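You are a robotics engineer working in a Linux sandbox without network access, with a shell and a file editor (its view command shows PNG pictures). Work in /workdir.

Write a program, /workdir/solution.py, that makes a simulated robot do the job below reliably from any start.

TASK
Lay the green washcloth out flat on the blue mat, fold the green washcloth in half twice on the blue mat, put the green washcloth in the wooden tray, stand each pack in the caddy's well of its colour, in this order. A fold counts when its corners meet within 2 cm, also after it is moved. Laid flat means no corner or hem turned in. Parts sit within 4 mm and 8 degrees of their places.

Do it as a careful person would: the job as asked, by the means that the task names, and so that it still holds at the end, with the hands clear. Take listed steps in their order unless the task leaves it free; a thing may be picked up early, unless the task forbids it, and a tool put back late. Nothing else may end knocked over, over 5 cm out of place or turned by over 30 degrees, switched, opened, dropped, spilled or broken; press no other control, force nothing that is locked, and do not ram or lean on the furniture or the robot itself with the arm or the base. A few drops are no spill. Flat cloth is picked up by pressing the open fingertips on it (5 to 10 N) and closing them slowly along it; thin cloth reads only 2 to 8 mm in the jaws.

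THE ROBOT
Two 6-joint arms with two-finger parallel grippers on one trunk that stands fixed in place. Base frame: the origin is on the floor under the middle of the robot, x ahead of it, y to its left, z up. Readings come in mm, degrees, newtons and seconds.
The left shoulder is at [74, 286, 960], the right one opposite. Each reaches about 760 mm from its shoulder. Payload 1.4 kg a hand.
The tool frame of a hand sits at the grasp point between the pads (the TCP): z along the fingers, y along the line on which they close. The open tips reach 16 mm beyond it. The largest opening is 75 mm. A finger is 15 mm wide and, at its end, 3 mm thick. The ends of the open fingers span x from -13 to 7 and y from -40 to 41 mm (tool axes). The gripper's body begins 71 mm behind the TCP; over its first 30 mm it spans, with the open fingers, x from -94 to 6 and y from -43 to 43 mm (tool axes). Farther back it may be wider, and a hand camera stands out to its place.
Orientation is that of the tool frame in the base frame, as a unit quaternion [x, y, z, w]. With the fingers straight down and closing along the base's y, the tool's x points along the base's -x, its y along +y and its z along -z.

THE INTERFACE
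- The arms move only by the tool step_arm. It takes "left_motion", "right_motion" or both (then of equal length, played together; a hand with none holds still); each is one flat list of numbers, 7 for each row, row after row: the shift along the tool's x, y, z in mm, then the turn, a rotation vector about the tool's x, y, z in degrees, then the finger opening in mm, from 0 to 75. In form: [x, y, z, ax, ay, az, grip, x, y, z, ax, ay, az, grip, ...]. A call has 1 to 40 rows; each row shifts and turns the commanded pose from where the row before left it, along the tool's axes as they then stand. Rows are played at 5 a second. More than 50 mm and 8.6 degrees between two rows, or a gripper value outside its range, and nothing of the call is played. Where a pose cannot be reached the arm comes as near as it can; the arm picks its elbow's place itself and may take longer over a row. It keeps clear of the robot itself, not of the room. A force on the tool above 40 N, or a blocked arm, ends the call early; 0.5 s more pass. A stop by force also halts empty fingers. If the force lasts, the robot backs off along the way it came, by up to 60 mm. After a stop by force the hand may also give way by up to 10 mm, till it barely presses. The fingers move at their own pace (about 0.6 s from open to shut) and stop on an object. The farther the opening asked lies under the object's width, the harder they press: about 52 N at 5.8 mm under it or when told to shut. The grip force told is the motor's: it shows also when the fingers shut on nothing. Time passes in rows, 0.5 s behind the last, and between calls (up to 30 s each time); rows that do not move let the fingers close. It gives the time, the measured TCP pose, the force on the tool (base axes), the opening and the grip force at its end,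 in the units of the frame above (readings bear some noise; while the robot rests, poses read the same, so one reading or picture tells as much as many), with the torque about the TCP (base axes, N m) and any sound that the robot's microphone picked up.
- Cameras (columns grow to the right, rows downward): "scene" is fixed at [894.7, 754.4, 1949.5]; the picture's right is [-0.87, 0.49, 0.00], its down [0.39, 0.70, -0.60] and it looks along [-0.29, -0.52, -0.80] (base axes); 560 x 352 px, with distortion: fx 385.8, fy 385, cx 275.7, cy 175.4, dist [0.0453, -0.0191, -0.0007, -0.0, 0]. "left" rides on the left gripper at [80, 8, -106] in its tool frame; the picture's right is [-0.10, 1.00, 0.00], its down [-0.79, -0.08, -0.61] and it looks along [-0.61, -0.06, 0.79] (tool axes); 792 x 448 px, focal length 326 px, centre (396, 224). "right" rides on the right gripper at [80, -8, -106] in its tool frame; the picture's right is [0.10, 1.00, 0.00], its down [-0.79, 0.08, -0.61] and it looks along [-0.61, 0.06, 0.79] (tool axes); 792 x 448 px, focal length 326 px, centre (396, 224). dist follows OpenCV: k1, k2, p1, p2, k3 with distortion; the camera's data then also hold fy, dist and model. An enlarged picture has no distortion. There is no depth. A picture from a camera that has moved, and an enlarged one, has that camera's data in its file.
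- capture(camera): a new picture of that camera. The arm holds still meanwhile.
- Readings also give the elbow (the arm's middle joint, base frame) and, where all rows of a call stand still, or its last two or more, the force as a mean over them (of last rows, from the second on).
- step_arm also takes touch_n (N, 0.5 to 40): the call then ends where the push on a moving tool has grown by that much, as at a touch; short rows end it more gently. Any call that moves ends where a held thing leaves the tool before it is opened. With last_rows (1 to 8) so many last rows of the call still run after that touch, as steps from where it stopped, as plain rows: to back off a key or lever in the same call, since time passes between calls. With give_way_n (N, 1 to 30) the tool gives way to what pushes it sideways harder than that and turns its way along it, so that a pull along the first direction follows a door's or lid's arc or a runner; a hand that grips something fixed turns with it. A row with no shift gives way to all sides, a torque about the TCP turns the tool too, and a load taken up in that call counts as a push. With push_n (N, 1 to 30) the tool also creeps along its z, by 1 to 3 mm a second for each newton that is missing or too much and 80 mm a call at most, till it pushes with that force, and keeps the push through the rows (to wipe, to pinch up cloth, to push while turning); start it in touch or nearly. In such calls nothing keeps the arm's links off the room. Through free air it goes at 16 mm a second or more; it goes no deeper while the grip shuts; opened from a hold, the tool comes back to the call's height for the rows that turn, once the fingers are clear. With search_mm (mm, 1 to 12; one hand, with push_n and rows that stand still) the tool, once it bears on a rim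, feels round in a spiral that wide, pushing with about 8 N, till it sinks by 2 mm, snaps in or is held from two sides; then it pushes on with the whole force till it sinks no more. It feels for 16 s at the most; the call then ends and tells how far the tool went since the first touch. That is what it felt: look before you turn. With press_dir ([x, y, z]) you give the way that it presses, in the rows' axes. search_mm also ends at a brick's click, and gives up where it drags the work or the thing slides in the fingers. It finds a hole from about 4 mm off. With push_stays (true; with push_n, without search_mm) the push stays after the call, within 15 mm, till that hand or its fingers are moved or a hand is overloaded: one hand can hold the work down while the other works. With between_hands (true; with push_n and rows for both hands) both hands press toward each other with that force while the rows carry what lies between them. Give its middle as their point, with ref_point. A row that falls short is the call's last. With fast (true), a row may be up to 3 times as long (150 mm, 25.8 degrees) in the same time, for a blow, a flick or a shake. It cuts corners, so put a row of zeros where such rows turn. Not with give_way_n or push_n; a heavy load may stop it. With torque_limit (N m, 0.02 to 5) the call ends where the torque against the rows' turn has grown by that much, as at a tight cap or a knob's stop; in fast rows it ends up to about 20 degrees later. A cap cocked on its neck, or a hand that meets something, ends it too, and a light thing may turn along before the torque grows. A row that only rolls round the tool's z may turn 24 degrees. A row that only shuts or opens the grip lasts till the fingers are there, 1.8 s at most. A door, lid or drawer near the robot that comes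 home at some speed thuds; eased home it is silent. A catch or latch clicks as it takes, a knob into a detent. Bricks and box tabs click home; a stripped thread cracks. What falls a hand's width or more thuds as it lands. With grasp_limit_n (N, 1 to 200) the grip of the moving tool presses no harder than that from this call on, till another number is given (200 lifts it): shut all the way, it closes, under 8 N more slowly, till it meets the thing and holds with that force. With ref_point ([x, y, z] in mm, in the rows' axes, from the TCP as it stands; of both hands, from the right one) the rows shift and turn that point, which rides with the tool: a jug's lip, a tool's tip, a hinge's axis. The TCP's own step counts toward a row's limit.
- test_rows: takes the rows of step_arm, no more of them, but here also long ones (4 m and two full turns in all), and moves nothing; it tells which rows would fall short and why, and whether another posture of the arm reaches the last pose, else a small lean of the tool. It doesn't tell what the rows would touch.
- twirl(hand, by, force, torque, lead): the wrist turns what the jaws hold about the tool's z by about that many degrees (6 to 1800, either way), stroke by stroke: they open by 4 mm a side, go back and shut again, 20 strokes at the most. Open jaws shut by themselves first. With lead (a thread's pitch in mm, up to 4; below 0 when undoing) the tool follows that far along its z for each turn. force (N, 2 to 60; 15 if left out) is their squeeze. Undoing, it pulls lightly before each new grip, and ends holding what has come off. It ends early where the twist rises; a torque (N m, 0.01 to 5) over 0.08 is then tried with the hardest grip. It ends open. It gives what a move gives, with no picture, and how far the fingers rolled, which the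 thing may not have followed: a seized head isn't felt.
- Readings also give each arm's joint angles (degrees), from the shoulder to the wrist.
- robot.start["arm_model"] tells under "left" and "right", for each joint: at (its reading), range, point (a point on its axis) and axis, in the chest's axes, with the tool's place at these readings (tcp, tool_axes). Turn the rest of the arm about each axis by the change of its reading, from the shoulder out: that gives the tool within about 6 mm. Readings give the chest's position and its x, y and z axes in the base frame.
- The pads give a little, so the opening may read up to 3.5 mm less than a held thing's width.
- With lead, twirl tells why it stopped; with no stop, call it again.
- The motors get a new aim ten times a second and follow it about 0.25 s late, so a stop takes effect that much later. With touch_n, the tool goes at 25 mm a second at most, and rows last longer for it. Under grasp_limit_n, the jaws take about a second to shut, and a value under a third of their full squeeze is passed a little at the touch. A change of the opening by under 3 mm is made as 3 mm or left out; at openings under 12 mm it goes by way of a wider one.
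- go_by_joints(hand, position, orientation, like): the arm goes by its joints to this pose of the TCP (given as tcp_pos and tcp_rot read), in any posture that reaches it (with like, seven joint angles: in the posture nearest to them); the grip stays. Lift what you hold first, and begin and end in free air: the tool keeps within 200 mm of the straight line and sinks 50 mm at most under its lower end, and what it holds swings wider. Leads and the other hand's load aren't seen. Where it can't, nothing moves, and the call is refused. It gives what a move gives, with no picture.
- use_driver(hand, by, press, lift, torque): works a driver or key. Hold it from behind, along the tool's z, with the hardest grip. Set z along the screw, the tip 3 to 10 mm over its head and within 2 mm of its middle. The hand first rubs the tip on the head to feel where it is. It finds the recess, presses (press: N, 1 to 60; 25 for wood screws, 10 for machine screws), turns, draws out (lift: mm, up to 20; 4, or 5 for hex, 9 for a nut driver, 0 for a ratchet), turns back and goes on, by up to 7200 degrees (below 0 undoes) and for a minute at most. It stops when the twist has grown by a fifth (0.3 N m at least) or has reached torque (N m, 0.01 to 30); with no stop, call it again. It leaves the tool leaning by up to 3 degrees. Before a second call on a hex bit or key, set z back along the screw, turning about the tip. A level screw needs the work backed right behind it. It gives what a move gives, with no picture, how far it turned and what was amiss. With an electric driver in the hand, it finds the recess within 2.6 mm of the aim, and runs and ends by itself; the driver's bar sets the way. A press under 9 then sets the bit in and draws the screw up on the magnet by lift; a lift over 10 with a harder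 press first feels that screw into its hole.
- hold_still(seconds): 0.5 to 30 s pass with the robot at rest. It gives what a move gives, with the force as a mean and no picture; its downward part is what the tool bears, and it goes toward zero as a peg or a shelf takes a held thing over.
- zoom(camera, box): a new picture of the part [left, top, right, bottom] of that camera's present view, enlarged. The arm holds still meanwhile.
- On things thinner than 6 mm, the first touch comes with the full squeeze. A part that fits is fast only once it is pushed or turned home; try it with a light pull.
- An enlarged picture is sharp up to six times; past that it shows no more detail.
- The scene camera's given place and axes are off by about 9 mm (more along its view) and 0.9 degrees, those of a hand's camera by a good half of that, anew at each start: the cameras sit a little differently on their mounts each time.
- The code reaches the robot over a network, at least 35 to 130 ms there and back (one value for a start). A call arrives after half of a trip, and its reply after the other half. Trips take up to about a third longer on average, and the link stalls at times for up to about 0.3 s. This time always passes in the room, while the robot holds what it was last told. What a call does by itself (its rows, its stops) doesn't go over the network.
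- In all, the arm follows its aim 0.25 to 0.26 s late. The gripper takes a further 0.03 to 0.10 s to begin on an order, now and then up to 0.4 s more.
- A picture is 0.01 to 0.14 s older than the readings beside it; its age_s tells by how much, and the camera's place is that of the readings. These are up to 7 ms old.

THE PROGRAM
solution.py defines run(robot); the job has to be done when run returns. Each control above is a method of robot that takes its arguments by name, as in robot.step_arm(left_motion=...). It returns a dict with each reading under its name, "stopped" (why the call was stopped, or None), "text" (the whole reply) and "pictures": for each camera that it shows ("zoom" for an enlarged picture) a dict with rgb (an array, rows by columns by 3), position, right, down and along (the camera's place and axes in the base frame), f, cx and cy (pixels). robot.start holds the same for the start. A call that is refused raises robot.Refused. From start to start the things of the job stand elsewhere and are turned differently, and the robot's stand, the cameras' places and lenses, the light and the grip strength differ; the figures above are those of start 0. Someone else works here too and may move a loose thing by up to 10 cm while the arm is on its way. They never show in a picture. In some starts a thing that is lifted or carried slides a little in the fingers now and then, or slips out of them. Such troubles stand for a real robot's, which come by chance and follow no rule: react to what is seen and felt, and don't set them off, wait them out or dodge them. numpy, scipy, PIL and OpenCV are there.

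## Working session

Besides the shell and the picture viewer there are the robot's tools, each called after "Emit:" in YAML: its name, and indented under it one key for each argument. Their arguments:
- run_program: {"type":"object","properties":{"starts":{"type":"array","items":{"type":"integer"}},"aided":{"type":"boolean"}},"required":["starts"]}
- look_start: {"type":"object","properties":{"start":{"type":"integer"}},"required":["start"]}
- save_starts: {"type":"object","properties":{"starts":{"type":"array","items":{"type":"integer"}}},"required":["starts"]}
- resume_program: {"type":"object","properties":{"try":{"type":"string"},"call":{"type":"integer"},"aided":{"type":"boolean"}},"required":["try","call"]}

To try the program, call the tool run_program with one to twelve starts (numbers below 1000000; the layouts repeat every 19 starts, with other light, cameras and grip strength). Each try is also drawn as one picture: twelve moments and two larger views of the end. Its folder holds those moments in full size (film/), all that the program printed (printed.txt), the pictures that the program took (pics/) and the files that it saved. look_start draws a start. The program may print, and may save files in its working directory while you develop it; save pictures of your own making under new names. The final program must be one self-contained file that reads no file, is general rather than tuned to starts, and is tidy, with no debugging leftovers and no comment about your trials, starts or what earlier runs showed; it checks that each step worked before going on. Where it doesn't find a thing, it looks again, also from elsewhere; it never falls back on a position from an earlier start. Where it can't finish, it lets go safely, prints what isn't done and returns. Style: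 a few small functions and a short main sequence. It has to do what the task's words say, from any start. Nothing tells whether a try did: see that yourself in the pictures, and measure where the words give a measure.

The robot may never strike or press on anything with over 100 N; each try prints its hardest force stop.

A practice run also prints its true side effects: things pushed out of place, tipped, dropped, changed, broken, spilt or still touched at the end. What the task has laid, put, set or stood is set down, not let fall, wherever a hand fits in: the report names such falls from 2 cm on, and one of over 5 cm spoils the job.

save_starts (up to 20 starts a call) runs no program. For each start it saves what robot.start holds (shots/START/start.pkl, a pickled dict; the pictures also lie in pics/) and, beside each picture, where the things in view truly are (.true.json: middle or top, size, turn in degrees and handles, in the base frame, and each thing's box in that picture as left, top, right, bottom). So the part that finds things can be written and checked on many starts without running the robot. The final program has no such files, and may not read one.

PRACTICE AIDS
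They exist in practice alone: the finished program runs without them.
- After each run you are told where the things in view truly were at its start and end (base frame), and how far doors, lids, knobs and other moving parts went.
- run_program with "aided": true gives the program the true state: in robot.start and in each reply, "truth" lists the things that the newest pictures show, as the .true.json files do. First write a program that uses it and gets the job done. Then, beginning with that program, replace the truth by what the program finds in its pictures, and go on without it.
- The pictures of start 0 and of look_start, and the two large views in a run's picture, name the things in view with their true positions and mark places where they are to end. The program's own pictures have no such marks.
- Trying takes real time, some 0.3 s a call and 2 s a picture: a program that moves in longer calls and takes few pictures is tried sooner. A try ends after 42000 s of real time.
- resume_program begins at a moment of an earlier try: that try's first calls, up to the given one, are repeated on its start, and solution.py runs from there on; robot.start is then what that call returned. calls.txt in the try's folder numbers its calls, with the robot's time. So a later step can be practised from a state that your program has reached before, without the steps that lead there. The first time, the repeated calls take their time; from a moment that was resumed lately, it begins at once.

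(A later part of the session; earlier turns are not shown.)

```bash
cd /workdir && cat src/a_core.py
```

```text
"""Flatten, fold and put away a washcloth, then stand six packs in the wells of their colour.

Lengths are in mm and angles in degrees. A pose is a pair (position, rotation matrix) in the base frame.
"""
import itertools

import cv2
import numpy as np
from scipy.ndimage import map_coordinates, minimum_filter1d
from scipy.optimize import least_squares
from scipy.spatial import cKDTree
from scipy.spatial.transform import Rotation

# ---------------------------------------------------------------- the robot and the things

JOINT_RANGE = np.array([[-148, 173], [-88, 118], [28, 175], [-88, 88], [2, 178], [-118, 118]], float)
UPPER_ARM, FOREARM, WRIST, HAND = 264.0, np.array([-60.0, 0, 245]), 74.0, np.array([44.0, 0, 166.3])
JOINT_LAG = np.array([0.26, 0.8, 0.7, 0.5, 0.4, 0.43])    # how far friction keeps a joint behind its aim
JOINT_PLAY = np.array([0.07, 0.0, 0.04, 0.0, 0.05, 0.0])
# An arm's errors: joint zeros (6), base shift (3), camera shift (3), camera turn (3), base lean (2).
USUAL_ERRORS = np.array([0, 0.9, -0.3] + [0] * 13 + [-0.8])
ERROR_SPREAD = np.array([0.4, 0.6, 0.6, 3, 3, 3, 10, 7, 8, 4, 4, 5, 0.5, 0.5, 0.5, 0.3, 0.3])
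TIP = np.array([0.0, 0, 16])                              # the fingers' end, in the tool frame
TABLE = 740.0
MAT_TOP, MAT_SIZE = TABLE + 1, np.array([416.0, 376.0])
UP = np.array([0, 0, 1.0])
PICTURE = np.array([792, 448])


class GiveUp(Exception):
    """A step could not be done."""


# ---------------------------------------------------------------- geometry

def turn(axis, degrees):
    c, s = np.cos(np.radians(degrees)), np.sin(np.radians(degrees))
    return np.array({'x': [[1, 0, 0], [0, c, -s], [0, s, c]],
                     'y': [[c, 0, s], [0, 1, 0], [-s, 0, c]],
                     'z': [[c, -s, 0], [s, c, 0], [0, 0, 1]]}[axis])


def facing(yaw, tilt=0.0):
    """The hand with level jaws, its fingers leaning by tilt from straight down toward the heading yaw."""
    return turn('z', yaw) @ turn('y', 180 - tilt)


def rotvec(matrix):
    return Rotation.from_matrix(matrix).as_rotvec(degrees=True)


def rotmat(vector):
    return Rotation.from_rotvec(vector, degrees=True).as_matrix()


def norm(v):
    return np.linalg.norm(v, axis=-1)


def unit(v):
    return v / (np.linalg.norm(v, axis=-1, keepdims=True) + 1e-12)


def heading(v):
    return np.degrees(np.arctan2(v[1], v[0]))


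def toward(degrees):
    return np.array([np.cos(np.radians(degrees)), np.sin(np.radians(degrees))])


def wrap(degrees, period=360):
    return (degrees + period / 2) % period - period / 2


def at(xy, z):
    return np.array([xy[0], xy[1], z], float)


def shifted(pose, shift):
    return pose[0] + shift, pose[1]


def between(a, b, part):
    return a[0] + (b[0] - a[0]) * part, a[1] @ rotmat(rotvec(a[1].T @ b[1]) * part)


def rows_between(a, b, shift, angle):
    return int(np.ceil(max(norm(b[0] - a[0]) / shift, norm(rotvec(a[1].T @ b[1])) / angle, 1) - 1e-6))


def within_range(q):
    return np.clip(q, JOINT_RANGE[:, 0] + 0.5, JOINT_RANGE[:, 1] - 0.5)


def rectangle(centre, size, yaw):
    corners = np.array([[-1, -1], [1, -1], [1, 1], [-1, 1]]) * np.asarray(size) / 2
    return np.asarray(centre)[:2] + corners @ turn('z', yaw)[:2, :2].T


# ---------------------------------------------------------------- one arm

class Arm:
    """An arm's kinematics, with the errors that lie between its readings and where it truly is."""

    def __init__(self, name):
        self.name, self.side = name, 1 if name == 'left' else -1
        self.base = np.array([60.0, 300.0 * self.side, 960.0])
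        self.errors = USUAL_ERRORS
        self.way = np.zeros(6)          # the way that each joint last turned
        self.lag, self.droop = JOINT_LAG, np.zeros(6)
        along, right = unit(np.array([-0.6095, -0.0605 * self.side, 0.7905])), [-0.0975 * self.side, 0.9952, 0]
        down = unit(np.cross(along, right))
        self.mount = np.array([80.0, 8 * self.side, -106]), np.array([np.cross(down, along), down, along]).T
        self.sightings, self.fingers, self.misses = [], [], []
        self.stopped = False
        self.joints = self.sent = self.aim = self.grip = self.width = self.force = self.lens = None

    def links(self, q):
        """Shoulder, elbow and the two wrist points, then the tool's pose."""
        R = turn('z', -self.side * q[0])
        points = [self.base + R[:, 0] * 20]
        for angle, link in zip(q[1:4], (UP * UPPER_ARM, FOREARM, UP * WRIST)):
            R = R @ turn('y', angle)
            points.append(points[-1] + R @ link)
        R = R @ turn('x', -self.side * (q[4] - 90)) @ turn('z', -self.side * q[5])
        return points, (points[-1] + R @ HAND, R)

    def forward(self, q):
        return self.links(q)[1]

    def inverse(self, pose):
        wrist = pose[0] - pose[1] @ HAND - self.base
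        azimuth = heading(wrist)
        R = turn('z', -azimuth) @ pose[1]
        pitch = heading([R[2, 2], R[0, 2]]) % 360
        R = turn('y', -pitch) @ R
        swing = heading([R[2, 2], -R[1, 2]])
        roll = heading((turn('x', -swing) @ R)[:, 0])
        span = np.array([wrist[2], norm(wrist[:2]) - 20]) - WRIST * toward(pitch)
        fore = norm(FOREARM)
        cosine = (span @ span - UPPER_ARM ** 2 - fore ** 2) / (2 * UPPER_ARM * fore)
        bend = np.degrees(np.arccos(np.clip(cosine, -1, 1)))
        shoulder = heading(span) - heading([UPPER_ARM, 0] + fore * toward(bend))
        elbow = bend + heading([FOREARM[2], -FOREARM[0]])
        return np.array([-self.side * azimuth, shoulder, elbow, pitch - shoulder - elbow,
                         90 - self.side * swing, -self.side * roll])

    def wrist_motor(self, pose):
        """Points round the end of the motor that stands out of the wrist."""
        (_, _, upper, wrist), _ = self.links(self.inverse(pose))
        along, side = unit(wrist - upper), at(toward(self.bearing(wrist) + 90), 0)
        return wrist + 90 * np.cross(along, side) + 31 * toward(np.arange(0, 360, 45)).T @ [along, side]

    def sag(self, q):
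        """How far the weight of the hand bends the elbow and the wrist."""
        points, (p, R) = self.links(q)
        out = toward(-self.side * q[0])
        hand = (p + R @ [-35, 0, -90])[:2] @ out
        elbow, wrist = points[1][:2] @ out, points[2][:2] @ out
        return np.array([0, 0, 0.002 * (hand - elbow) + 0.0025 * (wrist - elbow), 0.003 * (hand - wrist), 0, 0])

    def true_pose(self, q, way, errors):
        p, R = self.forward(q + errors[:6] + self.sag(q) - JOINT_PLAY * way)
        lean = turn('x', errors[15]) @ turn('y', errors[16])
        return self.base + errors[6:9] + lean @ (p - self.base), lean @ R

    def camera_mount(self, errors):
        return self.mount[0] + errors[9:12], rotmat(errors[12:15]) @ self.mount[1]

    def camera_pose(self, pose, errors=None):
        place, axes = self.camera_mount(self.errors if errors is None else errors)
        return pose[0] + pose[1] @ place, pose[1] @ axes

    def readings_for(self, pose):
        lean = turn('x', self.errors[15]) @ turn('y', self.errors[16])
        q = self.inverse((self.base + (pose[0] - self.base - self.errors[6:9]) @ lean, lean.T @ pose[1]))
        return q - self.errors[:6] - self.sag(q)

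    def reaches(self, pose, margin=3.0):
        q = self.readings_for(pose)
        return bool(np.all((q > JOINT_RANGE[:, 0] + margin) & (q < JOINT_RANGE[:, 1] - margin)))

    def leaned(self, pose):
        """The pose, leaned outward about the fingertips by as little as brings it within reach."""
        tip = pose[0] + pose[1] @ TIP
        axis = at(toward(self.bearing(tip) - 90), 0)
        for angle in np.arange(0, 70, 0.5):
            R = rotmat(axis * angle) @ pose[1]
            if self.reaches((tip - R @ TIP, R), 2):
                return tip - R @ TIP, R
        raise GiveUp(f'a place is out of the {self.name} hand\'s reach')

    def bearing(self, point):
        return heading(np.asarray(point)[:2] - self.base[:2])

    @property
    def pose(self):
        return self.true_pose(self.joints, self.way, self.errors)

    @property
    def tip(self):
        p, R = self.pose
        return p + R @ TIP

    def read(self, reply):
        read = np.array(reply[self.name + '_tcp_pos']), Rotation.from_quat(reply[self.name + '_tcp_rot']).as_matrix()
        told = np.delete(np.array(reply[self.name + '_joint angles'], float), 2)
        self.joints = least_squares(lambda q: np.r_[self.forward(q)[0] - read[0], (q - told) * 2], told).x
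        self.width, self.force = reply[self.name + '_gripper_width'], np.array(reply[self.name + '_force'])

    def forget_command(self):
        self.sent, self.aim = self.joints.copy(), self.pose

    def row_to(self, q):
        (p0, R0), (p1, R1) = self.forward(self.sent), self.forward(q)
        self.sent = q
        return [*(R0.T @ (p1 - p0)), *rotvec(R0.T @ R1), self.grip]


# ---------------------------------------------------------------- pictures

class View:
    """A picture together with the pose of its camera."""

    def __init__(self, picture, pose=None):
        self.rgb = np.ascontiguousarray(picture['rgb'])
        self.hsv = cv2.cvtColor(cv2.GaussianBlur(self.rgb, (0, 0), 0.8), cv2.COLOR_RGB2HSV)
        self.focal = np.array([picture['f'], picture.get('fy', picture['f'])])
        self.centre = np.array([picture['cx'], picture['cy']]) - 0.5
        self.place, self.axes = pose or (np.array(picture['position']),
                                         np.array([picture['right'], picture['down'], picture['along']]).T)

    def rays(self, pixels):
        """Directions in the camera's own axes."""
        flat = (np.asarray(pixels, float) - self.centre) / self.focal
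        return np.concatenate([flat, np.ones(flat.shape[:-1] + (1,))], -1)

    def on_level(self, pixels, z):
        rays = self.rays(pixels) @ self.axes.T
        return self.place + rays * ((z - self.place[2]) / np.minimum(rays[..., 2:], -1e-3))

    def pixels(self, points):
        local = (np.asarray(points, float) - self.place) @ self.axes
        return local[..., :2] / np.maximum(local[..., 2:], 1e-3) * self.focal + self.centre

    def inside(self, pixels, margin=0):
        return np.all((pixels >= margin) & (pixels <= np.array(self.rgb.shape[1::-1]) - 1 - margin), -1)

    def coloured(self, hue, spread, saturation, value=35):
        off = np.abs(wrap(self.hsv[..., 0].astype(float) - hue, 180))
        return (off <= spread) & (self.hsv[..., 1] >= saturation) & (self.hsv[..., 2] >= value)


def sample(image, pixels):
    return map_coordinates(image.astype(np.float32), [pixels[..., 1], pixels[..., 0]], order=1, mode='nearest')


def morph(mask, operation, size):
    disc = cv2.getStructuringElement(cv2.MORPH_ELLIPSE, (size, size))
    return cv2.morphologyEx(mask.astype(np.uint8), operation, disc) > 0


def outlines(mask, least_area):
    """The outer contours of a mask's blobs, the largest first."""
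    found, _ = cv2.findContours(mask.astype(np.uint8), cv2.RETR_EXTERNAL, cv2.CHAIN_APPROX_NONE)
    return [c[:, 0].astype(float) for c in sorted(found, key=cv2.contourArea, reverse=True)
            if cv2.contourArea(c) >= least_area]


def sharpen_outline(outline, image, reach=4.0):
    """Move each point of an outline to where the image falls most steeply outward; also gives the normals."""
    along = unit(np.roll(outline, -4, 0) - np.roll(outline, 4, 0))
    normals = np.c_[-along[:, 1], along[:, 0]]
    steps = np.arange(-reach, reach + 0.1, 0.25)
    fall = -np.gradient(sample(image, outline[:, None] + normals[:, None] * steps[:, None]), axis=1)
    weight = np.clip(fall - 0.5 * fall.max(1, keepdims=True), 0, None) + 1e-9
    return outline + normals * ((weight @ steps) / weight.sum(1))[:, None], normals


# ---------------------------------------------------------------- moving

class Rig:
    """Both arms, moved in true poses."""

    def __init__(self, robot):
        self.robot = robot
        self.left, self.right = self.arms = Arm('left'), Arm('right')
        for arm in self.arms:
            arm.read(robot.start)
            arm.forget_command()
            arm.grip = min(75.0, arm.width)
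            arm.lens = {key: robot.start['pictures'][arm.name][key] for key in ('f', 'cx', 'cy')}
        self.mat = None     # x, y and yaw
        self.wall = self.tray = None

    def other(self, arm):
        return self.right if arm is self.left else self.left

    def wall_room(self, arm, pose, width):
        points = np.concatenate([*hand_points(pose, width), arm.wrist_motor(pose)])
        return np.inf if self.wall is None else self.wall.distance(points).min()

    def play(self, rows, **options):
        """Play rows; tells whether all of them ran as given."""
        for first in range(0, len(next(iter(rows.values()))), 40):
            motions = {arm.name + '_motion': [float(x) for row in part[first:first + 40] for x in row]
                       for arm, part in rows.items()}
            self.reply = self.robot.step_arm(**motions, **options)
            for arm in self.arms:
                arm.read(self.reply)
            astray = [arm for arm in rows if first + 40 >= len(rows[arm])
                      and np.abs(arm.sent - arm.joints).max() > 6 and not options]
            if self.reply['stopped'] or 'short' in self.reply['text'] or astray:
                for arm in rows:
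                    arm.forget_command()
                    arm.stopped = True
                return False
        return True

    def follow(self, paths, rest=0, grip=None, **options):
        """Play one row for each set of joint readings, aiming ahead of each joint by its friction.

        Given a grip, the jaws go evenly to that opening on the way.
        """
        goals = {}
        for arm, path in paths.items():
            goals[arm], last = [], arm.readings_for(arm.aim)
            for q in map(within_range, path):
                arm.way = np.clip(arm.way + (q - last) / 0.1, -1, 1)
                goals[arm].append(within_range(q + arm.droop + (arm.lag + JOINT_PLAY) * arm.way))
                last = q
            goals[arm] += ([goals[arm][-1]] + [within_range(last + arm.droop + JOINT_PLAY * arm.way)] * rest)[:rest]
            arm.aim = arm.true_pose(last, 0, arm.errors)
        rows = {arm: [] for arm in paths}
        for done, step in enumerate(zip(*goals.values())):
            parts = max(rows_between(arm.forward(arm.sent), arm.forward(q), 46, 8) for arm, q in zip(goals, step))
            for arm, q in zip(goals, step):
                if grip is not None:
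                    arm.grip = grip + (arm.grip - grip) * (1 - 1 / max(1, len(paths[arm]) - done))
                rows[arm] += [arm.row_to(q) for q in np.linspace(arm.sent, q, parts + (parts > 1) + 1)[1:]]
        return self.play(rows, **options)

    def move(self, routes, step=25.0, rest=0, **options):
        """Take hands along straight lines through their lists of poses, in step with each other."""
        paths = {arm: [] for arm in routes}
        last = {arm: arm.aim for arm in routes}
        for poses in zip(*routes.values()):
            goal = dict(zip(routes, poses))
            count = max(rows_between(last[arm], goal[arm], step, 5.5) for arm in routes)
            for arm in routes:
                paths[arm] += [arm.readings_for(arm.leaned(between(last[arm], goal[arm], (k + 1) / count)))
                               for k in range(count)]
            last = goal
        return self.follow(paths, rest, **options)

    def swing(self, goals, step=36.0, rest=2):
        """Take hands to poses by turning their joints evenly, without dipping or nearing the wall on the way."""
        for arm in goals:
            self.renew_command(arm)
            arm.lag, arm.droop = JOINT_LAG, np.zeros(6)
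        ends = {arm: (arm.readings_for(arm.aim), arm.readings_for(arm.leaned(pose))) for arm, pose in goals.items()}
        count = 1
        for arm, (a, b) in ends.items():
            poses = [arm.forward(q) for q in np.linspace(a, b, 11)]
            for (p0, R0), (p1, R1) in zip(poses, poses[1:]):
                count = max(count, 10 * norm(p1 - p0) / step, 10 * norm(rotvec(R0.T @ R1)) / 5.5)
        paths = {}
        for arm, (a, b) in ends.items():
            path = np.linspace(a, b, int(np.ceil(count)) + 1)
            poses = [arm.true_pose(q, 0, arm.errors) for q in path]
            room = np.array([[0, min(25, self.wall_room(arm, pose, arm.grip)), pose[0][2]] for pose in poses])
            lacks = np.maximum(0, np.linspace(room[0], room[-1], len(room)) - room)
            paths[arm] = [q if norm(lack) < 1 else arm.readings_for(arm.leaned(shifted(pose, lack)))
                          for q, pose, lack in zip(path, poses, lacks)][1:]
        return self.follow(paths, rest)

    def renew_command(self, arm):
        """After a stop the robot's own commanded pose is unknown: set it anew."""
        if arm.stopped:
            p, R = arm.forward(arm.sent)
            try:
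                arm.read(self.robot.go_by_joints(hand=arm.name, position=p.tolist(),
                                                 orientation=Rotation.from_matrix(R).as_quat().tolist()))
                arm.stopped = False
            except self.robot.Refused:
                pass

    def settle(self, arms, within=1.5, tries=4):
        """Nudge the joints until the fingertips are where they were aimed, learning their friction and load."""
        for _ in range(tries):
            off = [arm for arm in arms if norm(arm.tip - arm.aim[0] - arm.aim[1] @ TIP) > within]
            if not off:
                return True
            rows = {}
            for arm in off:
                miss = np.clip(arm.readings_for(arm.aim) + JOINT_PLAY * arm.way - arm.joints, -0.8, 0.8)
                arm.droop = np.clip(arm.droop + 0.45 * miss * arm.way ** 2, -1, 1)
                arm.lag = np.clip(arm.lag + 0.45 * miss * arm.way, 0.3 * JOINT_LAG, 1.8 * JOINT_LAG)
                push = np.clip(miss / 0.12, -1, 1) ** 3
                arm.way = np.where(np.abs(push) > 0.5, np.sign(miss), arm.way)
                goal = arm.readings_for(arm.aim) + arm.droop + JOINT_PLAY * arm.way
                rows[arm] = [arm.row_to(within_range(q)) for q in [goal + arm.lag * push] * 3 + [goal]]
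            self.play(rows)
        return False

    def set_grip(self, arms, width, rows=1, **options):
        """Bring the jaws to an opening, evenly over so many rows."""
        steps = {arm: np.linspace(arm.grip, width, rows + 1)[1:] for arm in arms}
        for arm in arms:
            arm.grip = width
        sway = 0.6 * (-1) ** np.arange(rows + rows % 2)     # rows that do not move would each wait for the fingers
        return self.play({arm: [[x, 0, 0, 0, 0, 0, w] for x, w in zip([*sway, 0], [*steps[arm], width, width])]
                          for arm in arms}, **options)

    def look(self, arm, box=None):
        if box is None:
            picture = self.robot.capture(camera=arm.name)['pictures'][arm.name]
        else:
            picture = self.robot.zoom(camera=arm.name, box=[int(x) for x in box])['pictures']['zoom']
        view = View(picture, arm.camera_pose(arm.pose))
        view.arm, view.joints, view.way, view.width = arm, arm.joints.copy(), arm.way.copy(), arm.width
        return view
```

```bash
cd /workdir && cat src/e_clothsight.py; cat dev/e32.py; cat dev/e27.py
```

```text
# ---------------------------------------------------------------- seeing the cloth and the tray

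CLOTH, TRAY, TRAY_TOP, TRAY_FLOOR = 254.0, 205.0, TABLE + 40, TABLE + 5
ONE_LAYER, TWO_LAYERS, FOUR_LAYERS = (TABLE + 4,), (TABLE + 7,), (TABLE + 6, TABLE + 16)    # heights of the outline


def is_cloth(view):
    red, green, blue = cv2.split(cv2.GaussianBlur(view.rgb, (0, 0), 0.8).astype(float))
    return green - np.maximum(red, blue) > 0.15 * green + 2


def is_tray(view):
    red, _, blue = cv2.split(cv2.GaussianBlur(view.rgb, (0, 0), 1.0) + 1.0)
    warmth = np.log(red / blue)
    warmth -= np.median(np.r_[0, warmth[is_wood(view)]])
    return morph(morph((warmth > 0.21) & (warmth < 0.7) & view.coloured(26, 16, 20), cv2.MORPH_CLOSE, 5), cv2.MORPH_OPEN, 5)


class Shape:
    """An outline on the table, counter-clockwise, with the smallest rectangle round it."""

    def __init__(self, outline, levels, unseen):
        self.levels, self.unseen = levels, unseen
        self.area = cv2.contourArea(outline.astype(np.float32), oriented=True)
        outline, self.area = outline[::1 if self.area > 0 else -1], abs(self.area)
        run = np.r_[0, np.cumsum(norm(np.diff(outline, axis=0)))]
        self.outline = np.array([np.interp(np.arange(0, run[-1], 2.0), run, part) for part in outline.T]).T
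        centre, size, yaw = cv2.minAreaRect(self.outline.astype(np.float32))
        self.centre, self.yaw = np.array(centre), wrap(yaw, 90)
        self.size = np.array(size if abs(wrap(yaw, 180)) < 45 else size[::-1])
        self.box = rectangle(self.centre, self.size, self.yaw)      # near right, far right, far left, near left

    def angles(self, reach):
        """The inner angle at each point, between the chords to the points so many mm before and after it."""
        before, after = (np.roll(self.outline, k * reach // 2, 0) - self.outline for k in (1, -1))
        return (heading(before.T) - heading(after.T)) % 360

    def corners(self):
        """The outline's corners in their order, as (index, the way inward, how unlike a cloth's own corner it is)."""
        fine, wide = self.angles(10), self.angles(28)
        both, found = fine + wide, []
        for k in np.nonzero((both == minimum_filter1d(both, 21, mode='wrap')) & (wide < 132))[0]:
            flanks = self.outline[[k - 17, (k + 17) % len(both)]] - self.outline[k]
            found.append((k, unit(unit(flanks).sum(0)), max(0, fine[k] - 100) + abs(wide[k] - 85)))
        return found

    def tip(self, outward):
        return self.outline[(self.outline @ toward(outward)).argmax()]

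    def tips(self):
        """The outline's points that lie farthest toward the box's corners."""
        return np.array([self.tip(self.yaw + angle) for angle in (-135, -45, 45, 135)])

    def fills(self, low, high, slack):
        """Whether it is a rectangle with sides in these ranges, whose corners lack no more than the slack."""
        lacking = max(norm(self.outline - corner).min() for corner in self.box)
        return bool(np.all((self.size > low) & (self.size < high)) and lacking < slack and not len(self.unseen))


def shapes(rig, views, is_thing, levels):
    """The things of one colour to the left of the packs, the largest first; each part is taken from the best picture."""
    step, layers = 2.0, []
    grids = np.array([level_grid(rig.mat[:2] - [330, 200], rig.mat[:2] + [420, 660], step, z) for z in levels])
    for view in views:
        thing = is_thing(view)
        shown = seen_on(view, ~hidden_by_hand(view, 18) | thing & ~hidden_by_hand(view, 0), grids).all(0)
        layers.append((shown, shown * sample(thing, view.pixels(grids)).min(0)))
    known, cover = np.zeros(grids.shape[1:3], bool), np.zeros(grids.shape[1:3])
    for shown, thing in sorted(layers, key=lambda layer: -layer[1].sum()):
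        known, cover = known | shown, np.where(known, cover, thing)
    cover, found = cv2.GaussianBlur(cover, (0, 0), 0.6), []
    for cells in outlines(cover > 0.5, 4000 / step ** 2):
        cut = sample(morph(~known, cv2.MORPH_DILATE, 5), cells) > 0.5
        outline = grids[0, 0, 0, :2] + step * sharpen_outline(cells, cover, 2.0)[0][:, ::-1]
        found.append(Shape(outline, levels, outline[cut & (cut.sum() > 3)]))
    return found


def best_view(rig, arm, points):
    """The pose from which a camera sees most of the points past shut or open fingers, from as steeply as may be."""
    view, opened = (blank_view(arm, parked(arm), width) for width in (0, 75))
    free, (place, axes) = ~hidden_by_hand(view, 18) | ~hidden_by_hand(opened, 18), arm.camera_mount(arm.errors)
    middle, options = (points.min(0) + points.max(0)) / 2, []
    for off, tilt, ahead, aside in itertools.product(range(-90, 91, 30), range(-30, 41, 10), (22, 28, 34), (-18, 0, 18)):
        R = facing(arm.bearing(middle) + off, tilt)
        ray, view.axes = R @ turn('y', -ahead) @ turn('x', aside)[:, 2], R @ axes
        for height in (280, 320, 360, 400, 440) if ray[2] < -0.5 else ():
            view.place = middle + ray * height / ray[2]
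            pixels = view.pixels(points)
            columns, rows = pixels[view.inside(pixels, 6)].astype(int).T
            cost = np.degrees(np.arccos(-ray[2])) + 0.02 * height + 0.04 * abs(off) + 0.1 * abs(aside)
            options.append((cost - 160 * free[rows, columns].sum() / len(points), (view.place - R @ place, R)))
    for _, pose in sorted(options, key=lambda option: option[0]):
        if pose[0][0] > 225 and arm.side * pose[0][1] > -90 and arm.reaches(pose, 5) and clearance(pose, 75, []) > 40:
            return pose
    raise GiveUp('a part of the table cannot be looked at')


def ring(centre, radius, z):
    return np.array([at(centre + radius * toward(angle), z) for angle in range(0, 360, 10)])


def see(rig, find, places, radius):
    """Look at places in turn until find gives a shape, and then from as many sides as it takes to see all of it."""
    arm, views, places = rig.left, [], list(places)
    wanted = ring(places.pop(0), radius, TABLE)
    for _ in range(len(places) + 4):
        arm.grip = 0.0
        rig.swing({arm: best_view(rig, arm, wanted), rig.right: parked(rig.right)})
        for width in (0, 75):
            if width:
                rig.set_grip([arm], width, rows=4)
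            views.append(rig.look(arm))
            shape = find(views)
            if shape is not None and not len(shape.unseen):
                return shape
        if shape is not None:
            wanted = np.concatenate([ring(point, 45, TABLE)[::6] for point in shape.unseen[::1 + len(shape.unseen) // 12]]
                                    + [ring(shape.centre, shape.size.mean() / 2, TABLE)])
        elif places:
            wanted = ring(places.pop(0), radius, TABLE)
    return shape


def table_places(rig):
    return [rig.mat[:2] + offset for offset in ([0, 0], [-60, 340], [200, 300], [80, 520])]


def see_cloth(rig, levels=ONE_LAYER):
    def find(views):
        return next(iter(shapes(rig, views, is_cloth, levels)), None)

    rough = find([View(rig.robot.capture(camera='scene')['pictures']['scene'])])
    places = table_places(rig) if rough is None else [rough.centre] + table_places(rig)
    cloth = see(rig, find, places, 190 if rough is None else min(190, norm(rough.size) / 2 + 20))
    if cloth is None:
        raise GiveUp('the washcloth was not found')
    return cloth


def fit_tray(shape):
    """How much of the tray's square an outline follows at best, and that square."""
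    def score(fits):
        out = np.array([np.abs((shape.outline - fit[:2]) @ turn('z', fit[2])[:2, :2]).max(1) for fit in fits]) - TRAY / 2
        return np.sum(1 / (1 + (out / 5) ** 2), 1) / (2 * TRAY)

    fit, share = max((climb(score, [*shape.centre, shape.yaw + off], [12, 12, 4], 5) for off in (-20, 0, 20)),
                     key=lambda fit: fit[1])
    return share, Shape(rectangle(fit[:2], (TRAY, TRAY), fit[2])[[0, 1, 2, 3, 0]], shape.levels, shape.unseen[:0])


def tray_in(rig, views):
    """The tray's square, or else a brown shape that is not all seen and may be a part of it."""
    found = [shape for shape in shapes(rig, views, is_tray, (TABLE + 3, TRAY_TOP - 2)) if shape.size.max() < 1.7 * TRAY]
    share, square = max(map(fit_tray, found), key=lambda fit: fit[0], default=(0, None))
    return square if share > 0.66 else next((shape for shape in found if len(shape.unseen)), None)


def see_tray(rig, views=()):
    rough = tray_in(rig, views) or rig.tray
    places = ([rough.centre] if rough else []) + table_places(rig)[::-1]
    tray = see(rig, lambda views: tray_in(rig, views), places, 165)
    if tray is None or len(tray.unseen):
        raise GiveUp('the wooden tray was not found')
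    rig.tray = tray


def cloth_edges(view, z):
    """Where a picture's green edges lie if they are at the height z, and which of its pixels are free of the hand."""
    free = ~hidden_by_hand(view, 12)
    edges = np.concatenate([np.zeros((0, 2))] + outlines(is_cloth(view), 300))
    return view.on_level(edges[view.inside(edges, 2) & (sample(free, edges) > 0.5)], z)[:, :2], free


def free_corner(view, outward, near, radius):
    """The tip of the square corner that sticks out farthest in a heading, near a point; None if there is none."""
    edges, _ = cloth_edges(view, ONE_LAYER[0])
    edges = edges[norm(edges - near[:2]) < radius]
    if len(edges) < 50:
        return None
    tip = edges[(edges @ toward(outward)).argmax()]
    flanks = edges[np.abs(norm(edges - tip) - 15) < 3] - tip
    sides = wrap(heading(flanks.T) - outward + 180)
    if not (sides > 0).any() or not (sides < 0).any() or not 72 < sides.max() - sides.min() < 108:
        return None
    return tip


def realign(cloth, view, point, radius):
    """How the outline near a point must shift and turn to lie on the edges that a picture shows; None if it won't."""
    edges, free = cloth_edges(view, cloth.levels[0])
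    near = cloth.outline[norm(cloth.outline - point) < radius]
    near = near[seen_on(view, free, np.c_[near, np.full(len(near), cloth.levels[0])])] - point
    if len(edges) < 20 or len(near) < 12:
        return None
    tree = cKDTree(edges)

    def score(fits):
        moved = np.array([near @ turn('z', fit[2])[:2, :2].T + fit[:2] for fit in fits])
        gaps = tree.query(point + moved, distance_upper_bound=40)[0]
        return np.mean(1 / (1 + (gaps / 3) ** 2), 1) - 0.002 * norm(fits[:, :2]) - 0.004 * np.abs(fits[:, 2])

    fit, agreement = climb(score, [0, 0, 0], [7, 7, 2], 6)
    return fit if agreement > 0.42 else None


def stack(rig,tag,yaw):
    rig.robot.capture(camera='scene'); t=rig.robot.truth['green washcloth']; C=np.array(t['own_corners'],float)
    rig.order=getattr(rig,'order',None) if getattr(rig,'order',None) is not None else np.argsort(C[:,2]); C=C[rig.order]
    P=(C[:,:2]-C[:,:2].mean(0))@turn('z',yaw)[:2,:2]
    log('ST',tag,' '.join('(%.0f,%.0f|%d)'%(*p,z) for p,z in zip(P,C[:,2])),'spread %.0f'%max(norm(a-b) for a in P for b in P),'mid z',t['centre'][2],'w',rig.left.width,'F',rig.reply['left_finger_force'] if hasattr(rig,'reply') else '')
def side(rig,name):
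    cv2.imwrite(name+'.png',close_look(rig,rig.left,box_points((-90,90),(-90,90),(-90,10),200)+rig.left.tip).rgb[...,::-1])
def run(robot):
    j=job(); rig,more=resume(robot,'052_start*/ck_into_tray1.pkl','044_start*/ck_into_tray1.pkl'); limit(rig,500)
    pad=Shape.__new__(Shape); pad.__dict__.update(more['args'][0])
    arm,corner,inward=rig.left,pad.tip(pad.yaw+135),toward(pad.yaw-45); globals()['SQUEEZE_TILT']=j.get('tilt',33)
    _,across,last=min(tray_plans(rig,arm),key=lambda plan:plan[0]); point=corner+j.get('inset',22)*inward
    grasps=[facing(pad.yaw-45,tilt) for tilt in sorted(range(0,40,3),key=lambda tilt:abs(tilt-tilt_of(last[1])))]
    R=[R for R in grasps for poses in [[tip_pose(point,z,R) for z in PINCH_HEIGHTS]] if all(arm.reaches(pose) and clearance(pose,72,cloth_blocks(rig))>9 for pose in poses)][0]
    S=lambda tag:stack(rig,tag,yaw_of(arm.pose[1]))
    hover(rig,{arm:(point,R)},72); point=point+realign(pad,rig.look(arm),corner,100)[:2]; S('before t%d'%tilt_of(R))
    rig.move({arm:[tip_pose(point,TABLE+28,R)]},20,rest=2); rig.settle([arm],2.0,1)
    rig.move({arm:[tip_pose(point,MAT_TOP-j.get('press',1)*press_depth(arm,point),R)]},7)
    rig.set_grip([arm],j['W'],12); S('closed'); side(rig,'a')
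    rig.move({arm:[tip_pose(arm.tip,TABLE+j.get('ease',8),R)]},8)
    if j.get('N'): rig.set_grip([arm],0,rows=1,grasp_limit_n=j['N']); S('limited')
    lay=[nearest_in_reach(arm,shifted(last,at(across*out,up)),66) for out,up in ((130,165),(130,115),(50,35))]
    lift=[tip_pose(point+inward*out,TABLE+up,R) for out,up in ((0,50),(50,180))]
    rig.move({arm:lift},15); S('lifted'); side(rig,'b')
    if rig.robot.truth['green washcloth']['centre'][2]<800: print('lost'); return
    rig.swing({arm:lay[0]},20); rig.move({arm:lay[1:]+[last]},15,rest=1); S('laid z%d'%arm.tip[2]); side(rig,'c')
    arm.grip=arm.width; rig.set_grip([arm],j.get('open',56),rows=j.get('rows',4),grasp_limit_n=200); S('opened')
    rig.move({arm:[shifted(arm.aim,UP*12-15*arm.aim[1][:,2]),shifted(arm.aim,UP*80-40*arm.aim[1][:,2])]},12); S('end'); side(rig,'d')
watch_cloth(); trace('take_hem','free_corner','drag','slide','pinch','realign','free_hem','fold_once','fold_again','into_tray','set_down','watch_well')
exec(open('/workdir/dev/e15.py').read().split('def run(robot)')[0].replace("trace('grasp_pack','into_well','next_move')","trace('move_pack')").replace("; pickle.dump(DUMP,open('held.pkl','wb'))","; DUMP.clear()").replace('stocks>8','stocks>14'))
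def staged(name):
    f=globals()[name]; n=[0]
    def g(rig,*a,**k):
        n[0]+=1; save(rig,'%s%d'%(name,n[0]),args=[x.__dict__ for x in a]); r=f(rig,*a,**k); layers(rig,name,getattr(a[0],'yaw',0) if a else 0); return r
    globals()[name]=g
for n in ('lay_flat','fold_once','fold_again','into_tray'): staged(n)
def verdict(rig):
    T=rig.robot.truth; c=T['white hair wash caddy']; C=np.array(T['green washcloth']['own_corners'])[:,:2]
    offs=[(n[0],int(norm(np.array(T[m]['centre'][:2])-c['centre'][:2]-turn('z',c['yaw']+90)[:2,:2]@WELLS[n])),T[m].get('tilt')) for n,m in NAMES.items() if m in T]
    log('VERDICT spread %.0f'%max(norm(a-b) for a in C for b in C),*['%s%d/%s'%o for o in offs])
def run(robot):
    rig=start(robot); limit(rig,2400)
    try:
        views=calibrate(rig); find_wall(rig,views); T=rig.robot.truth
        rig.off=rig.mat[:2]-np.array(T['blue mat']['top'][:2]); see_tray(rig,views); log('MAT',rig.mat,'TRAY',_brief(rig.tray),T['wooden tray']['centre'][:2]+rig.off,T['wooden tray']['yaw'])
        put_cloth_away(rig); save(rig,'packs'); stand_packs(rig); stand_down(rig); verdict(rig); print('done')
    except Exception as e:
        log(traceback.format_exc()); print('EXC',e)
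```

```bash
cd /workdir && cat dev/harness.py; cat dev/sum.sh; cat dev/build.sh
```

```text
# ---------------------------------------------------------------- dev harness
import pickle, time, traceback
np.set_printoptions(suppress=True, linewidth=220, precision=1)
_LOG = open('log.txt', 'w')
def log(*a):
    print(*a, file=_LOG, flush=True)
class Spy:
    def __init__(s, robot, n=0):
        s.r, s.n, s.start, s.Refused, s.truth, s.t0, s.clock, s.pics = robot, n, robot.start, robot.Refused, {}, time.time(), 0, []
        s.note(robot.start)
    def note(s, rep):
        for t in rep.get('truth') or []: s.truth[t['name']] = t
        s.clock = rep.get('clock', s.clock)
    def __getattr__(s, name):
        f = getattr(s.r, name)
        def g(**k):
            s.n += 1; t = time.time(); rep = f(**k); s.note(rep)
            o = {a: b for a, b in k.items() if 'motion' not in a}
            hs = [a[:-7] for a in k if 'motion' in a]
            extra = [l for l in rep['text'].split('\n') if not l.startswith(('left_', 'right_', 'chest', 'clock', 'left joints allow', 'right joints allow', 'taken')) and 'times; it has' not in l]
            log(f'  #{s.n} t={s.clock} rt={time.time()-t:.1f} {name}', len(k[hs[0]+'_motion'])//7 if hs else '', o or '',
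                *([f"{h[0]}:{rep[h+'_tcp_pos']} F{rep[h+'_force']} w{rep[h+'_gripper_width']}" for h in hs] if name == 'step_arm' else []), *extra)
            return rep
        return g
def _plain(o):
    return {k: v.__dict__ if isinstance(v, (Block, Shape)) else v for k, v in o.__dict__.items() if k not in ('robot', 'left', 'right', 'arms', 'reply', 'play', 'look')}
def save(rig, tag, **more):
    pickle.dump(dict(rig=_plain(rig), arms=[a.__dict__ for a in rig.arms], n=rig.robot.n, truth=rig.robot.truth, more=more), open(f'ck_{tag}.pkl', 'wb'))
    log('CHECKPOINT', tag, rig.robot.n)
def load(robot, path, fresh=None):
    d = pickle.load(open(path, 'rb')); rig = Rig.__new__(Rig); rig.__dict__.update(d['rig'])
    rig.robot = Spy(robot, d['n']); rig.robot.truth = d['truth']
    rig.left, rig.right = rig.arms = Arm('left'), Arm('right')
    for a, s in zip(rig.arms, d['arms']): a.__dict__.update(s); a.errors = np.r_[a.errors, 0, 0][:17]; a.lag, a.droop = JOINT_LAG, np.zeros(6); a.lens = getattr(a, 'lens', None) or dict(f=326, cx=396, cy=224)
    if getattr(rig, 'wall', None) is None: rig.wall = Block([0, rig.mat[1] - 1540], 3000, (4000, 2000))
    elif isinstance(rig.wall, dict): w = rig.wall; rig.wall = Block([0, 0], 0); rig.wall.__dict__.update(w)
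    if isinstance(getattr(rig, 'tray', None), dict): w = rig.tray; rig.tray = Shape.__new__(Shape); rig.tray.__dict__.update(w)
    if fresh:
        rig.robot.n = fresh
        for a in rig.arms: a.read(robot.start); a.forget_command(); a.stopped = True; a.grip = 0.0 if a.width < 15 else min(75.0, a.width)
    return rig, d['more']
def dump_view(v):
    return dict(rgb=v.rgb, focal=v.focal, centre=v.centre, place=v.place, axes=v.axes, arm=getattr(getattr(v, 'arm', None), 'name', None),
                joints=getattr(v, 'joints', None), way=getattr(v, 'way', None), width=getattr(v, 'width', None))
def scene_zoom(rig, point, radius, name=None):
    s = pickle.load(open(rig.start_file, 'rb'))['pictures']['scene'] if hasattr(rig, 'start_file') else rig.scene
    v = View(s); c = v.pixels(np.array(point, float)); r = radius * s['f'] / norm(np.array(point) - v.place)
    box = [int(max(0, c[0]-1.6*r)), int(max(0, c[1]-r)), int(min(560, c[0]+1.6*r)), int(min(352, c[1]+r))]
    p = rig.robot.zoom(camera='scene', box=box)['pictures']['zoom']
    if name: cv2.imwrite(f'z_{name}.png', p['rgb'][..., ::-1])
    return p
def start(robot):
    rig = Rig(Spy(robot)); rig.scene = robot.start['pictures']['scene']
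    return rig
def tilt_for(a, p, zs, yaw, least=0):
    for t in range(least, 90, 2):
        if all(a.reaches(tip_pose(p, z, facing(yaw, t))) for z in zs): return facing(yaw, t)
def cloth_truth(rig, tag=''):
    rig.robot.capture(camera='scene'); t = rig.robot.truth['green washcloth']
    log('CLOTH', tag, t['own_corners'], t['lies_open'], t['top_z']); return np.array(t['own_corners'])
def _brief(x):
    if isinstance(x, (Arm, Pack)): return x.name
    if isinstance(x, Shape): return 'S(%s %s yaw %.1f a %.2f u %d)' % (_brief(x.centre), _brief(x.size), x.yaw, x.area / CLOTH ** 2, len(x.unseen))
    if isinstance(x, np.ndarray): return str(x.round(2 if x.size and np.abs(x).max() <= 1.5 else 1).tolist()) if x.size <= 8 else ('R(%.0f,%.0f)' % (yaw_of(x), tilt_of(x)) if x.shape == (3, 3) else f'<{x.shape}>')
    if isinstance(x, (tuple, list)): return '(' + ' '.join(map(_brief, x[:8])) + ')'
    if isinstance(x, dict): return '{' + ' '.join(_brief(k) + ':' + _brief(v) for k, v in x.items()) + '}'
    if isinstance(x, (float, np.floating)): return '%.2f' % x
    return str(x) if isinstance(x, (int, str, bool, np.bool_, np.integer, type(None))) else '.'
def trace(*names):
    def wrapped(name, f):
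        def g(*a, **k):
            r = f(*a, **k); log(name, _brief([x for x in a if _brief(x).strip('(). ')]), '->', _brief(r)); return r
        return g
    for name in names: globals()[name] = wrapped(name, globals()[name])
def top_view(view, shape, centre=None, half=200, marks=(), scale=1.0, z=744):
    c = shape.centre if centre is None else centre
    g = level_grid(c - half, c + half, 1 / scale, z)[::-1, ::-1]; px = view.pixels(g).astype(np.float32)
    im = cv2.remap(view.rgb[..., ::-1].copy(), px[..., 0], px[..., 1], cv2.INTER_LINEAR)
    P = lambda p: tuple(int(round(v)) for v in ((c + half - p[:2]) * scale)[::-1])
    if shape is not None:
        for p in shape.outline[::2]: cv2.circle(im, P(p), 0, (0, 0, 255), -1)
        for k, inw, b in shape.corners():
            p = shape.outline[k]; cv2.line(im, P(p), P(p + 22 * inw), (255, 255, 255), 1); cv2.putText(im, '%d' % b, P(p - 12 * inw), 0, .45, (0, 255, 255), 1)
    for m in marks: cv2.circle(im, P(np.array(m)), 3, (255, 0, 255), 1)
    return im

def gaps(rig, tag):
    """true corners, near to far"""
    if not rig.robot.truth: return
    rig.robot.capture(camera='scene'); t = rig.robot.truth['green washcloth']; C = np.array(t['own_corners'], float); C[:, :2] += rig.off
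    log('TRUE', tag, C.round().astype(int).tolist(), 'mid', np.round(np.array(t['centre']) + at(rig.off, 0)), 'open', t['lies_open'], 'top', t['top_z'], 'spread %.0f' % max(norm(a[:2] - b[:2]) for a in C for b in C)); return C
def watch_cloth():
    """draw each outline that see_cloth gives"""
    global see_cloth
    inner, count = see_cloth, [0]
    def seen(rig, *a, **k):
        views, lk = [], rig.look
        def look(*b): views.append(lk(*b)); return views[-1]
        rig.look = look
        try: sh = inner(rig, *a, **k)
        finally: del rig.look
        t = rig.robot.truth.get('green washcloth'); C = np.array(t['own_corners'])[:, :2] + rig.off if t else ()
        pickle.dump((sh.__dict__, C), open('sh_%02d.pkl' % (count[0] + 1), 'wb'))
        count[0] += 1; cv2.imwrite('t_%02d.png' % count[0], top_view(views[0], sh, marks=C, z=sh.levels[-1], half=190 if sh.size.max() > 170 else 95, scale=1 if sh.size.max() > 170 else 2))
        log('SEE', count[0], _brief(sh), 'views', len(views), 'lack %.1f fill %.3f' % (max(norm(sh.outline - c).min() for c in sh.box), sh.area / sh.size.prod()), *([np.round(C).astype(int).tolist(), [c[2] for c in t['own_corners']], t['lies_open'], 'spread %.0f' % max(norm(a - b) for a in C for b in C)] if t else []))
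        return sh
    see_cloth = seen
def layers(rig, tag, yaw=None):
    """true corners from the bottom up, about their middle, in the axes of yaw"""
    C = gaps(rig, tag)
    if C is None: return
    P = (C[:, :2] - C[:, :2].mean(0)) @ turn('z', yaw or 0)[:2, :2]
    log('   ', tag, ' '.join('%s(%.0f,%.0f|%d)' % (n, *p, z) for n, p, z in zip('DCBA', P, C[:, 2]))); return C
def job():
    import json, fcntl
    with open('/workdir/dev/queue.json', 'r+') as f:
        fcntl.flock(f, fcntl.LOCK_EX); q = json.load(f); f.seek(0); f.truncate(); json.dump(q[1:], f)
    log('JOB', q[0]); return q[0]
def limit(rig, seconds):
    inner, t0 = rig.play, time.time()
    def play(*a, **k):
        if time.time() - t0 > seconds: raise RuntimeError('time limit')
        return inner(*a, **k)
    rig.play = play
def resume(robot, *paths):
    """the checkpoint whose joints match the start"""
    import glob, re
    def miss(path):
        d = pickle.load(open(path, 'rb'))
        return sum(norm(a['joints'] - np.delete(np.array(robot.start[a['name'] + '_joint angles'], float), 2)) for a in d['arms'])
    path = min((f for p in paths for f in glob.glob('/workdir/runs/' + p)), key=miss); log('RESUME', path, miss(path))
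    rig, more = load(robot, path)
    rig.scene = pickle.load(open('/workdir/shots/%s/start.pkl' % re.search(r'start(\d+)', path)[1], 'rb'))['pictures']['scene']
    return rig, more
#!/bin/bash
# short story of runs: dev/sum.sh runs/037*
for r in "$@"; do echo "== $r $(grep '^  #' $r/log.txt | tail -1 | awk '{print $1,$2}')"; grep -v "^  #\|^TRUE\|^CHECK\|^watch_well\|^HELD\|^  wells\|^STOCK\|^move_pack.*True\|^realign.*\]$\|^free_hem\|^free_corner\|^pinch.*True\|^MAT\|^    lay_flat\|^fold_.*True\|^into_tray.*True\|^Traceback\|^  File\|^    [^fi]\|^    if\|^$" $r/log.txt | sed -e 's/ views / v/; s/\[\[.*\]\] //; s/(S([^)]*))//' | cut -c1-${W:-130}; grep -h "stopped in\|short\|leant" $r/log.txt | grep -v "step_arm 13 .*held thing" | sed -e "s/ l:.*w[0-9][0-9.]* / /; s/ r:.*w[0-9][0-9.]* / /" | cut -c1-150; done
#!/bin/bash
# usage: dev/build.sh experiment.py  -> solution.py
cd /workdir; cat $(ls src/[a-y]_*.py) dev/harness.py "$1" > solution.py; python3 -m py_compile solution.py && echo built
```

```bash
cd /workdir && grep -n "grasp_limit" src/*.py; for s in 5 11; do echo == $s; grep -n "free_hem\|free_corner\|^fold_once\|take_hem\|^SEE" runs/052_start$s/log.txt | cut -c1-170 | head -50; done
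```

```text
src/h_packs.py:148:    rig.set_grip([arm], 0, rows=4, grasp_limit_n=PACK_GRIP)
src/h_packs.py:268:        rig.set_grip([arm], width, rows=3, grasp_limit_n=200)
== 5
43:SEE 1 S([348.5, 339.8] [202.2, 222.8] yaw 2.9 a 0.51 u 0) views 2 lack 59.5 fill 0.725 [[429, 355], [412, 279], [349, 230], [241, 439]] [761.0, 744.0, 745.0, 744.0] 0.
68:SEE 2 S([479.8, 61.3] [276.4, 254.7] yaw -31.3 a 0.79 u 0) views 5 lack 103.6 fill 0.726 [[427, 240], [558, 126], [530, -111], [314, 11]] [744.0, 746.0, 757.0, 745.0] 
71:free_corner (109.22 [428.9, 239.9] 45) -> [427.8, 239.7]
73:free_corner (-160.78 [318.7, 11.5] 45) -> [316.6, 13.3]
80:take_hem ([[428.9, 239.9], [318.7, 11.5]] -25.78 1) -> True
90:SEE 3 S([417.8, 6.5] [260.0, 255.6] yaw -2.0 a 0.99 u 0) views 2 lack 8.5 fill 0.964 [[291, 138], [542, 134], [539, -125], [285, -114]] [744.0, 747.0, 745.0, 744.0] 0.
97:free_corner (133.03 [294.0, 136.2] 45) -> [294.4, 139.0]
99:free_corner (-136.97 [287.1, -110.6] 45) -> [288.7, -110.3]
106:take_hem ([[294.0, 136.2], [287.1, -110.6]] -1.97 1) -> True
110:free_corner (133.03 [399.4, 107.2, 822.1] 130) -> None
111:free_hem (-1.97) -> None
114:free_corner (133.03 [381.8, 108.2, 811.1] 130) -> None
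115:free_hem (-1.97) -> None
118:free_corner (133.03 [364.3, 108.3, 803.3] 130) -> None
119:free_hem (-1.97) -> None
122:free_corner (133.03 [345.5, 108.6, 798.7] 130) -> None
123:free_hem (-1.97) -> None
126:free_corner (133.03 [327.9, 108.3, 798.0] 130) -> None
127:free_hem (-1.97) -> None
130:free_corner (133.03 [310.5, 108.3, 797.7] 130) -> None
131:free_hem (-1.97) -> None
136:fold_once (S([417.8, 6.5] [260.0, 255.6] yaw -2.0 a 0.99 u 0)) -> False
145:SEE 4 S([420.4, 15.3] [260.9, 255.7] yaw 0.6 a 0.99 u 0) views 2 lack 9.6 fill 0.958 [[286, 135], [538, 147], [546, -112], [291, -114]] [744.0, 748.0, 744.0, 744.0] 0
149:free_corner (135.59 [289.6, 133.9] 45) -> [289.4, 136.0]
151:free_corner (-134.41 [293.8, -110.1] 45) -> [294.0, -112.1]
158:take_hem ([[289.6, 133.9], [293.8, -110.1]] 0.59 1) -> True
162:free_corner (135.59 [396.8, 109.5, 821.3] 130) -> None
163:free_hem (0.59) -> None
166:free_corner (135.59 [378.7, 108.9, 807.8] 130) -> [325.8, 146.3]
168:free_corner (-134.41 [380.0, -77.4, 809.4] 130) -> [329.4, -105.4]
169:free_hem (0.59) -> ([327.6, 20.5] 0.83)
172:free_corner (135.83 [364.2, 113.9, 785.4] 130) -> [325.3, 146.2]
174:free_corner (-134.17 [367.9, -70.8, 789.3] 130) -> [329.3, -106.1]
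175:free_hem (0.83) -> ([327.3, 20.0] 0.92)
180:fold_once (S([420.4, 15.3] [260.9, 255.7] yaw 0.6 a 0.99 u 0)) -> True
193:SEE 5 S([384.5, 22.9] [133.7, 262.2] yaw 0.5 a 0.51 u 0) views 4 lack 8.1 fill 0.945 [[323, 144], [316, 145], [320, -109], [323, -100]] [750.0, 744.0, 744.0, 749.0] 0
221:SEE 6 S([379.5, 79.0] [133.1, 136.9] yaw 0.0 a 0.27 u 0) views 3 lack 9.9 fill 0.951 [[318, 132], [310, 131], [314, 134], [321, 145]] [750.0, 744.0, 763.0, 759.0] 0.2
250:SEE 7 S([638.3, 312.4] [131.3, 145.0] yaw -28.5 a 0.27 u 0) views 3 lack 13.9 fill 0.911 [[561, 282], [550, 282], [552, 277], [550, 287]] [760.0, 750.0, 774.0, 760.0]
== 11
47:SEE 1 S([269.8, 233.0] [200.3, 223.3] yaw 4.7 a 0.51 u 0) views 3 lack 57.7 fill 0.732 [[348, 245], [338, 172], [264, 121], [165, 332]] [765.0, 744.0, 743.0, 744.0] 0.
66:SEE 2 S([444.6, -64.2] [248.8, 258.3] yaw -22.8 a 0.79 u 0) views 2 lack 50.0 fill 0.790 [[382, 104], [601, -3], [496, -225], [328, -141]] [745.0, 744.0, 748.0, 745.0]
86:SEE 3 S([437.3, -85.4] [265.3, 259.4] yaw -13.2 a 1.00 u 0) views 2 lack 10.6 fill 0.936 [[336, 65], [588, 10], [524, -240], [282, -179]] [744.0, 745.0, 748.0, 746.0] 
100:SEE 4 S([428.4, -77.9] [262.7, 262.3] yaw -5.2 a 1.01 u 0) views 3 lack 14.0 fill 0.945 [[310, 65], [564, 33], [533, -217], [284, -189]] [744.0, 745.0, 747.0, 745.0] 
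107:free_corner (129.84 [311.3, 61.9] 45) -> [310.6, 63.2]
109:free_corner (-140.16 [287.1, -194.9] 45) -> [287.3, -187.5]
116:take_hem ([[311.3, 61.9], [287.1, -194.9]] -5.16 1) -> True
120:free_corner (129.84 [408.8, 27.3, 820.9] 130) -> None
121:free_hem (-5.16) -> None
124:free_corner (129.84 [390.5, 28.9, 809.7] 130) -> None
125:free_hem (-5.16) -> None
128:free_corner (129.84 [371.9, 31.3, 801.4] 130) -> None
129:free_hem (-5.16) -> None
132:free_corner (129.84 [354.3, 33.2, 796.6] 130) -> None
133:free_hem (-5.16) -> None
136:free_corner (129.84 [335.6, 33.6, 795.4] 130) -> None
137:free_hem (-5.16) -> None
140:free_corner (129.84 [318.4, 34.8, 794.8] 130) -> None
141:free_hem (-5.16) -> None
146:fold_once (S([428.4, -77.9] [262.7, 262.3] yaw -5.2 a 1.01 u 0)) -> False
157:SEE 5 S([419.5, -69.9] [262.3, 260.0] yaw 0.2 a 1.01 u 0) views 3 lack 10.0 fill 0.953 [[289, 51], [540, 60], [545, -198], [290, -197]] [744.0, 747.0, 745.0, 744.0] 0
161:free_corner (135.20 [289.8, 49.6] 45) -> [289.9, 49.4]
163:free_corner (-134.80 [292.3, -197.2] 45) -> [292.3, -195.4]
170:take_hem ([[289.8, 49.6], [292.3, -197.2]] 0.20 1) -> True
174:free_corner (135.20 [394.0, 20.7, 824.4] 130) -> [369.6, 72.7]
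176:free_corner (-134.80 [395.7, -163.0, 820.7] 130) -> [338.2, -177.7]
177:free_hem (0.20) -> ([353.9, -52.5] -7.14)
180:free_corner (127.86 [400.7, 35.6, 786.8] 130) -> [369.9, 74.9]
182:free_corner (-142.14 [379.5, -146.6, 789.2] 130) -> [338.0, -178.4]
183:free_hem (-7.14) -> ([354.0, -51.8] -7.17)
188:fold_once (S([419.5, -69.9] [262.3, 260.0] yaw 0.2 a 1.01 u 0)) -> True
195:SEE 6 S([412.9, -59.4] [135.2, 264.2] yaw -8.1 a 0.52 u 0) views 1 lack 11.0 fill 0.939 [[374, 76], [367, 77], [332, -176], [335, -164]] [751.0, 744.0, 744.0, 750.0] 
212:SEE 7 S([416.5, -105.1] [134.4, 266.9] yaw 26.8 a 0.51 u 0) views 2 lack 15.3 fill 0.924 [[308, -13], [301, -16], [419, -245], [414, -233]] [751.0, 744.0, 744.0, 750.
237:SEE 8 S([420.0, -106.5] [132.4, 267.0] yaw 28.9 a 0.51 u 0) views 2 lack 15.7 fill 0.937 [[309, -17], [302, -22], [427, -247], [426, -239]] [751.0, 744.0, 744.0, 749.
265:SEE 9 S([388.0, -47.4] [133.4, 139.2] yaw 30.9 a 0.27 u 0) views 2 lack 12.0 fill 0.933 [[311, -26], [306, -32], [306, -32], [307, -17]] [750.0, 744.0, 768.0, 763.0] 
292:SEE 10 S([561.0, 218.2] [141.9, 144.2] yaw -18.5 a 0.29 u 0) views 2 lack 10.5 fill 0.908 [[491, 186], [492, 173], [482, 177], [479, 189]] [752.0, 748.0, 763.0, 756.0
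```

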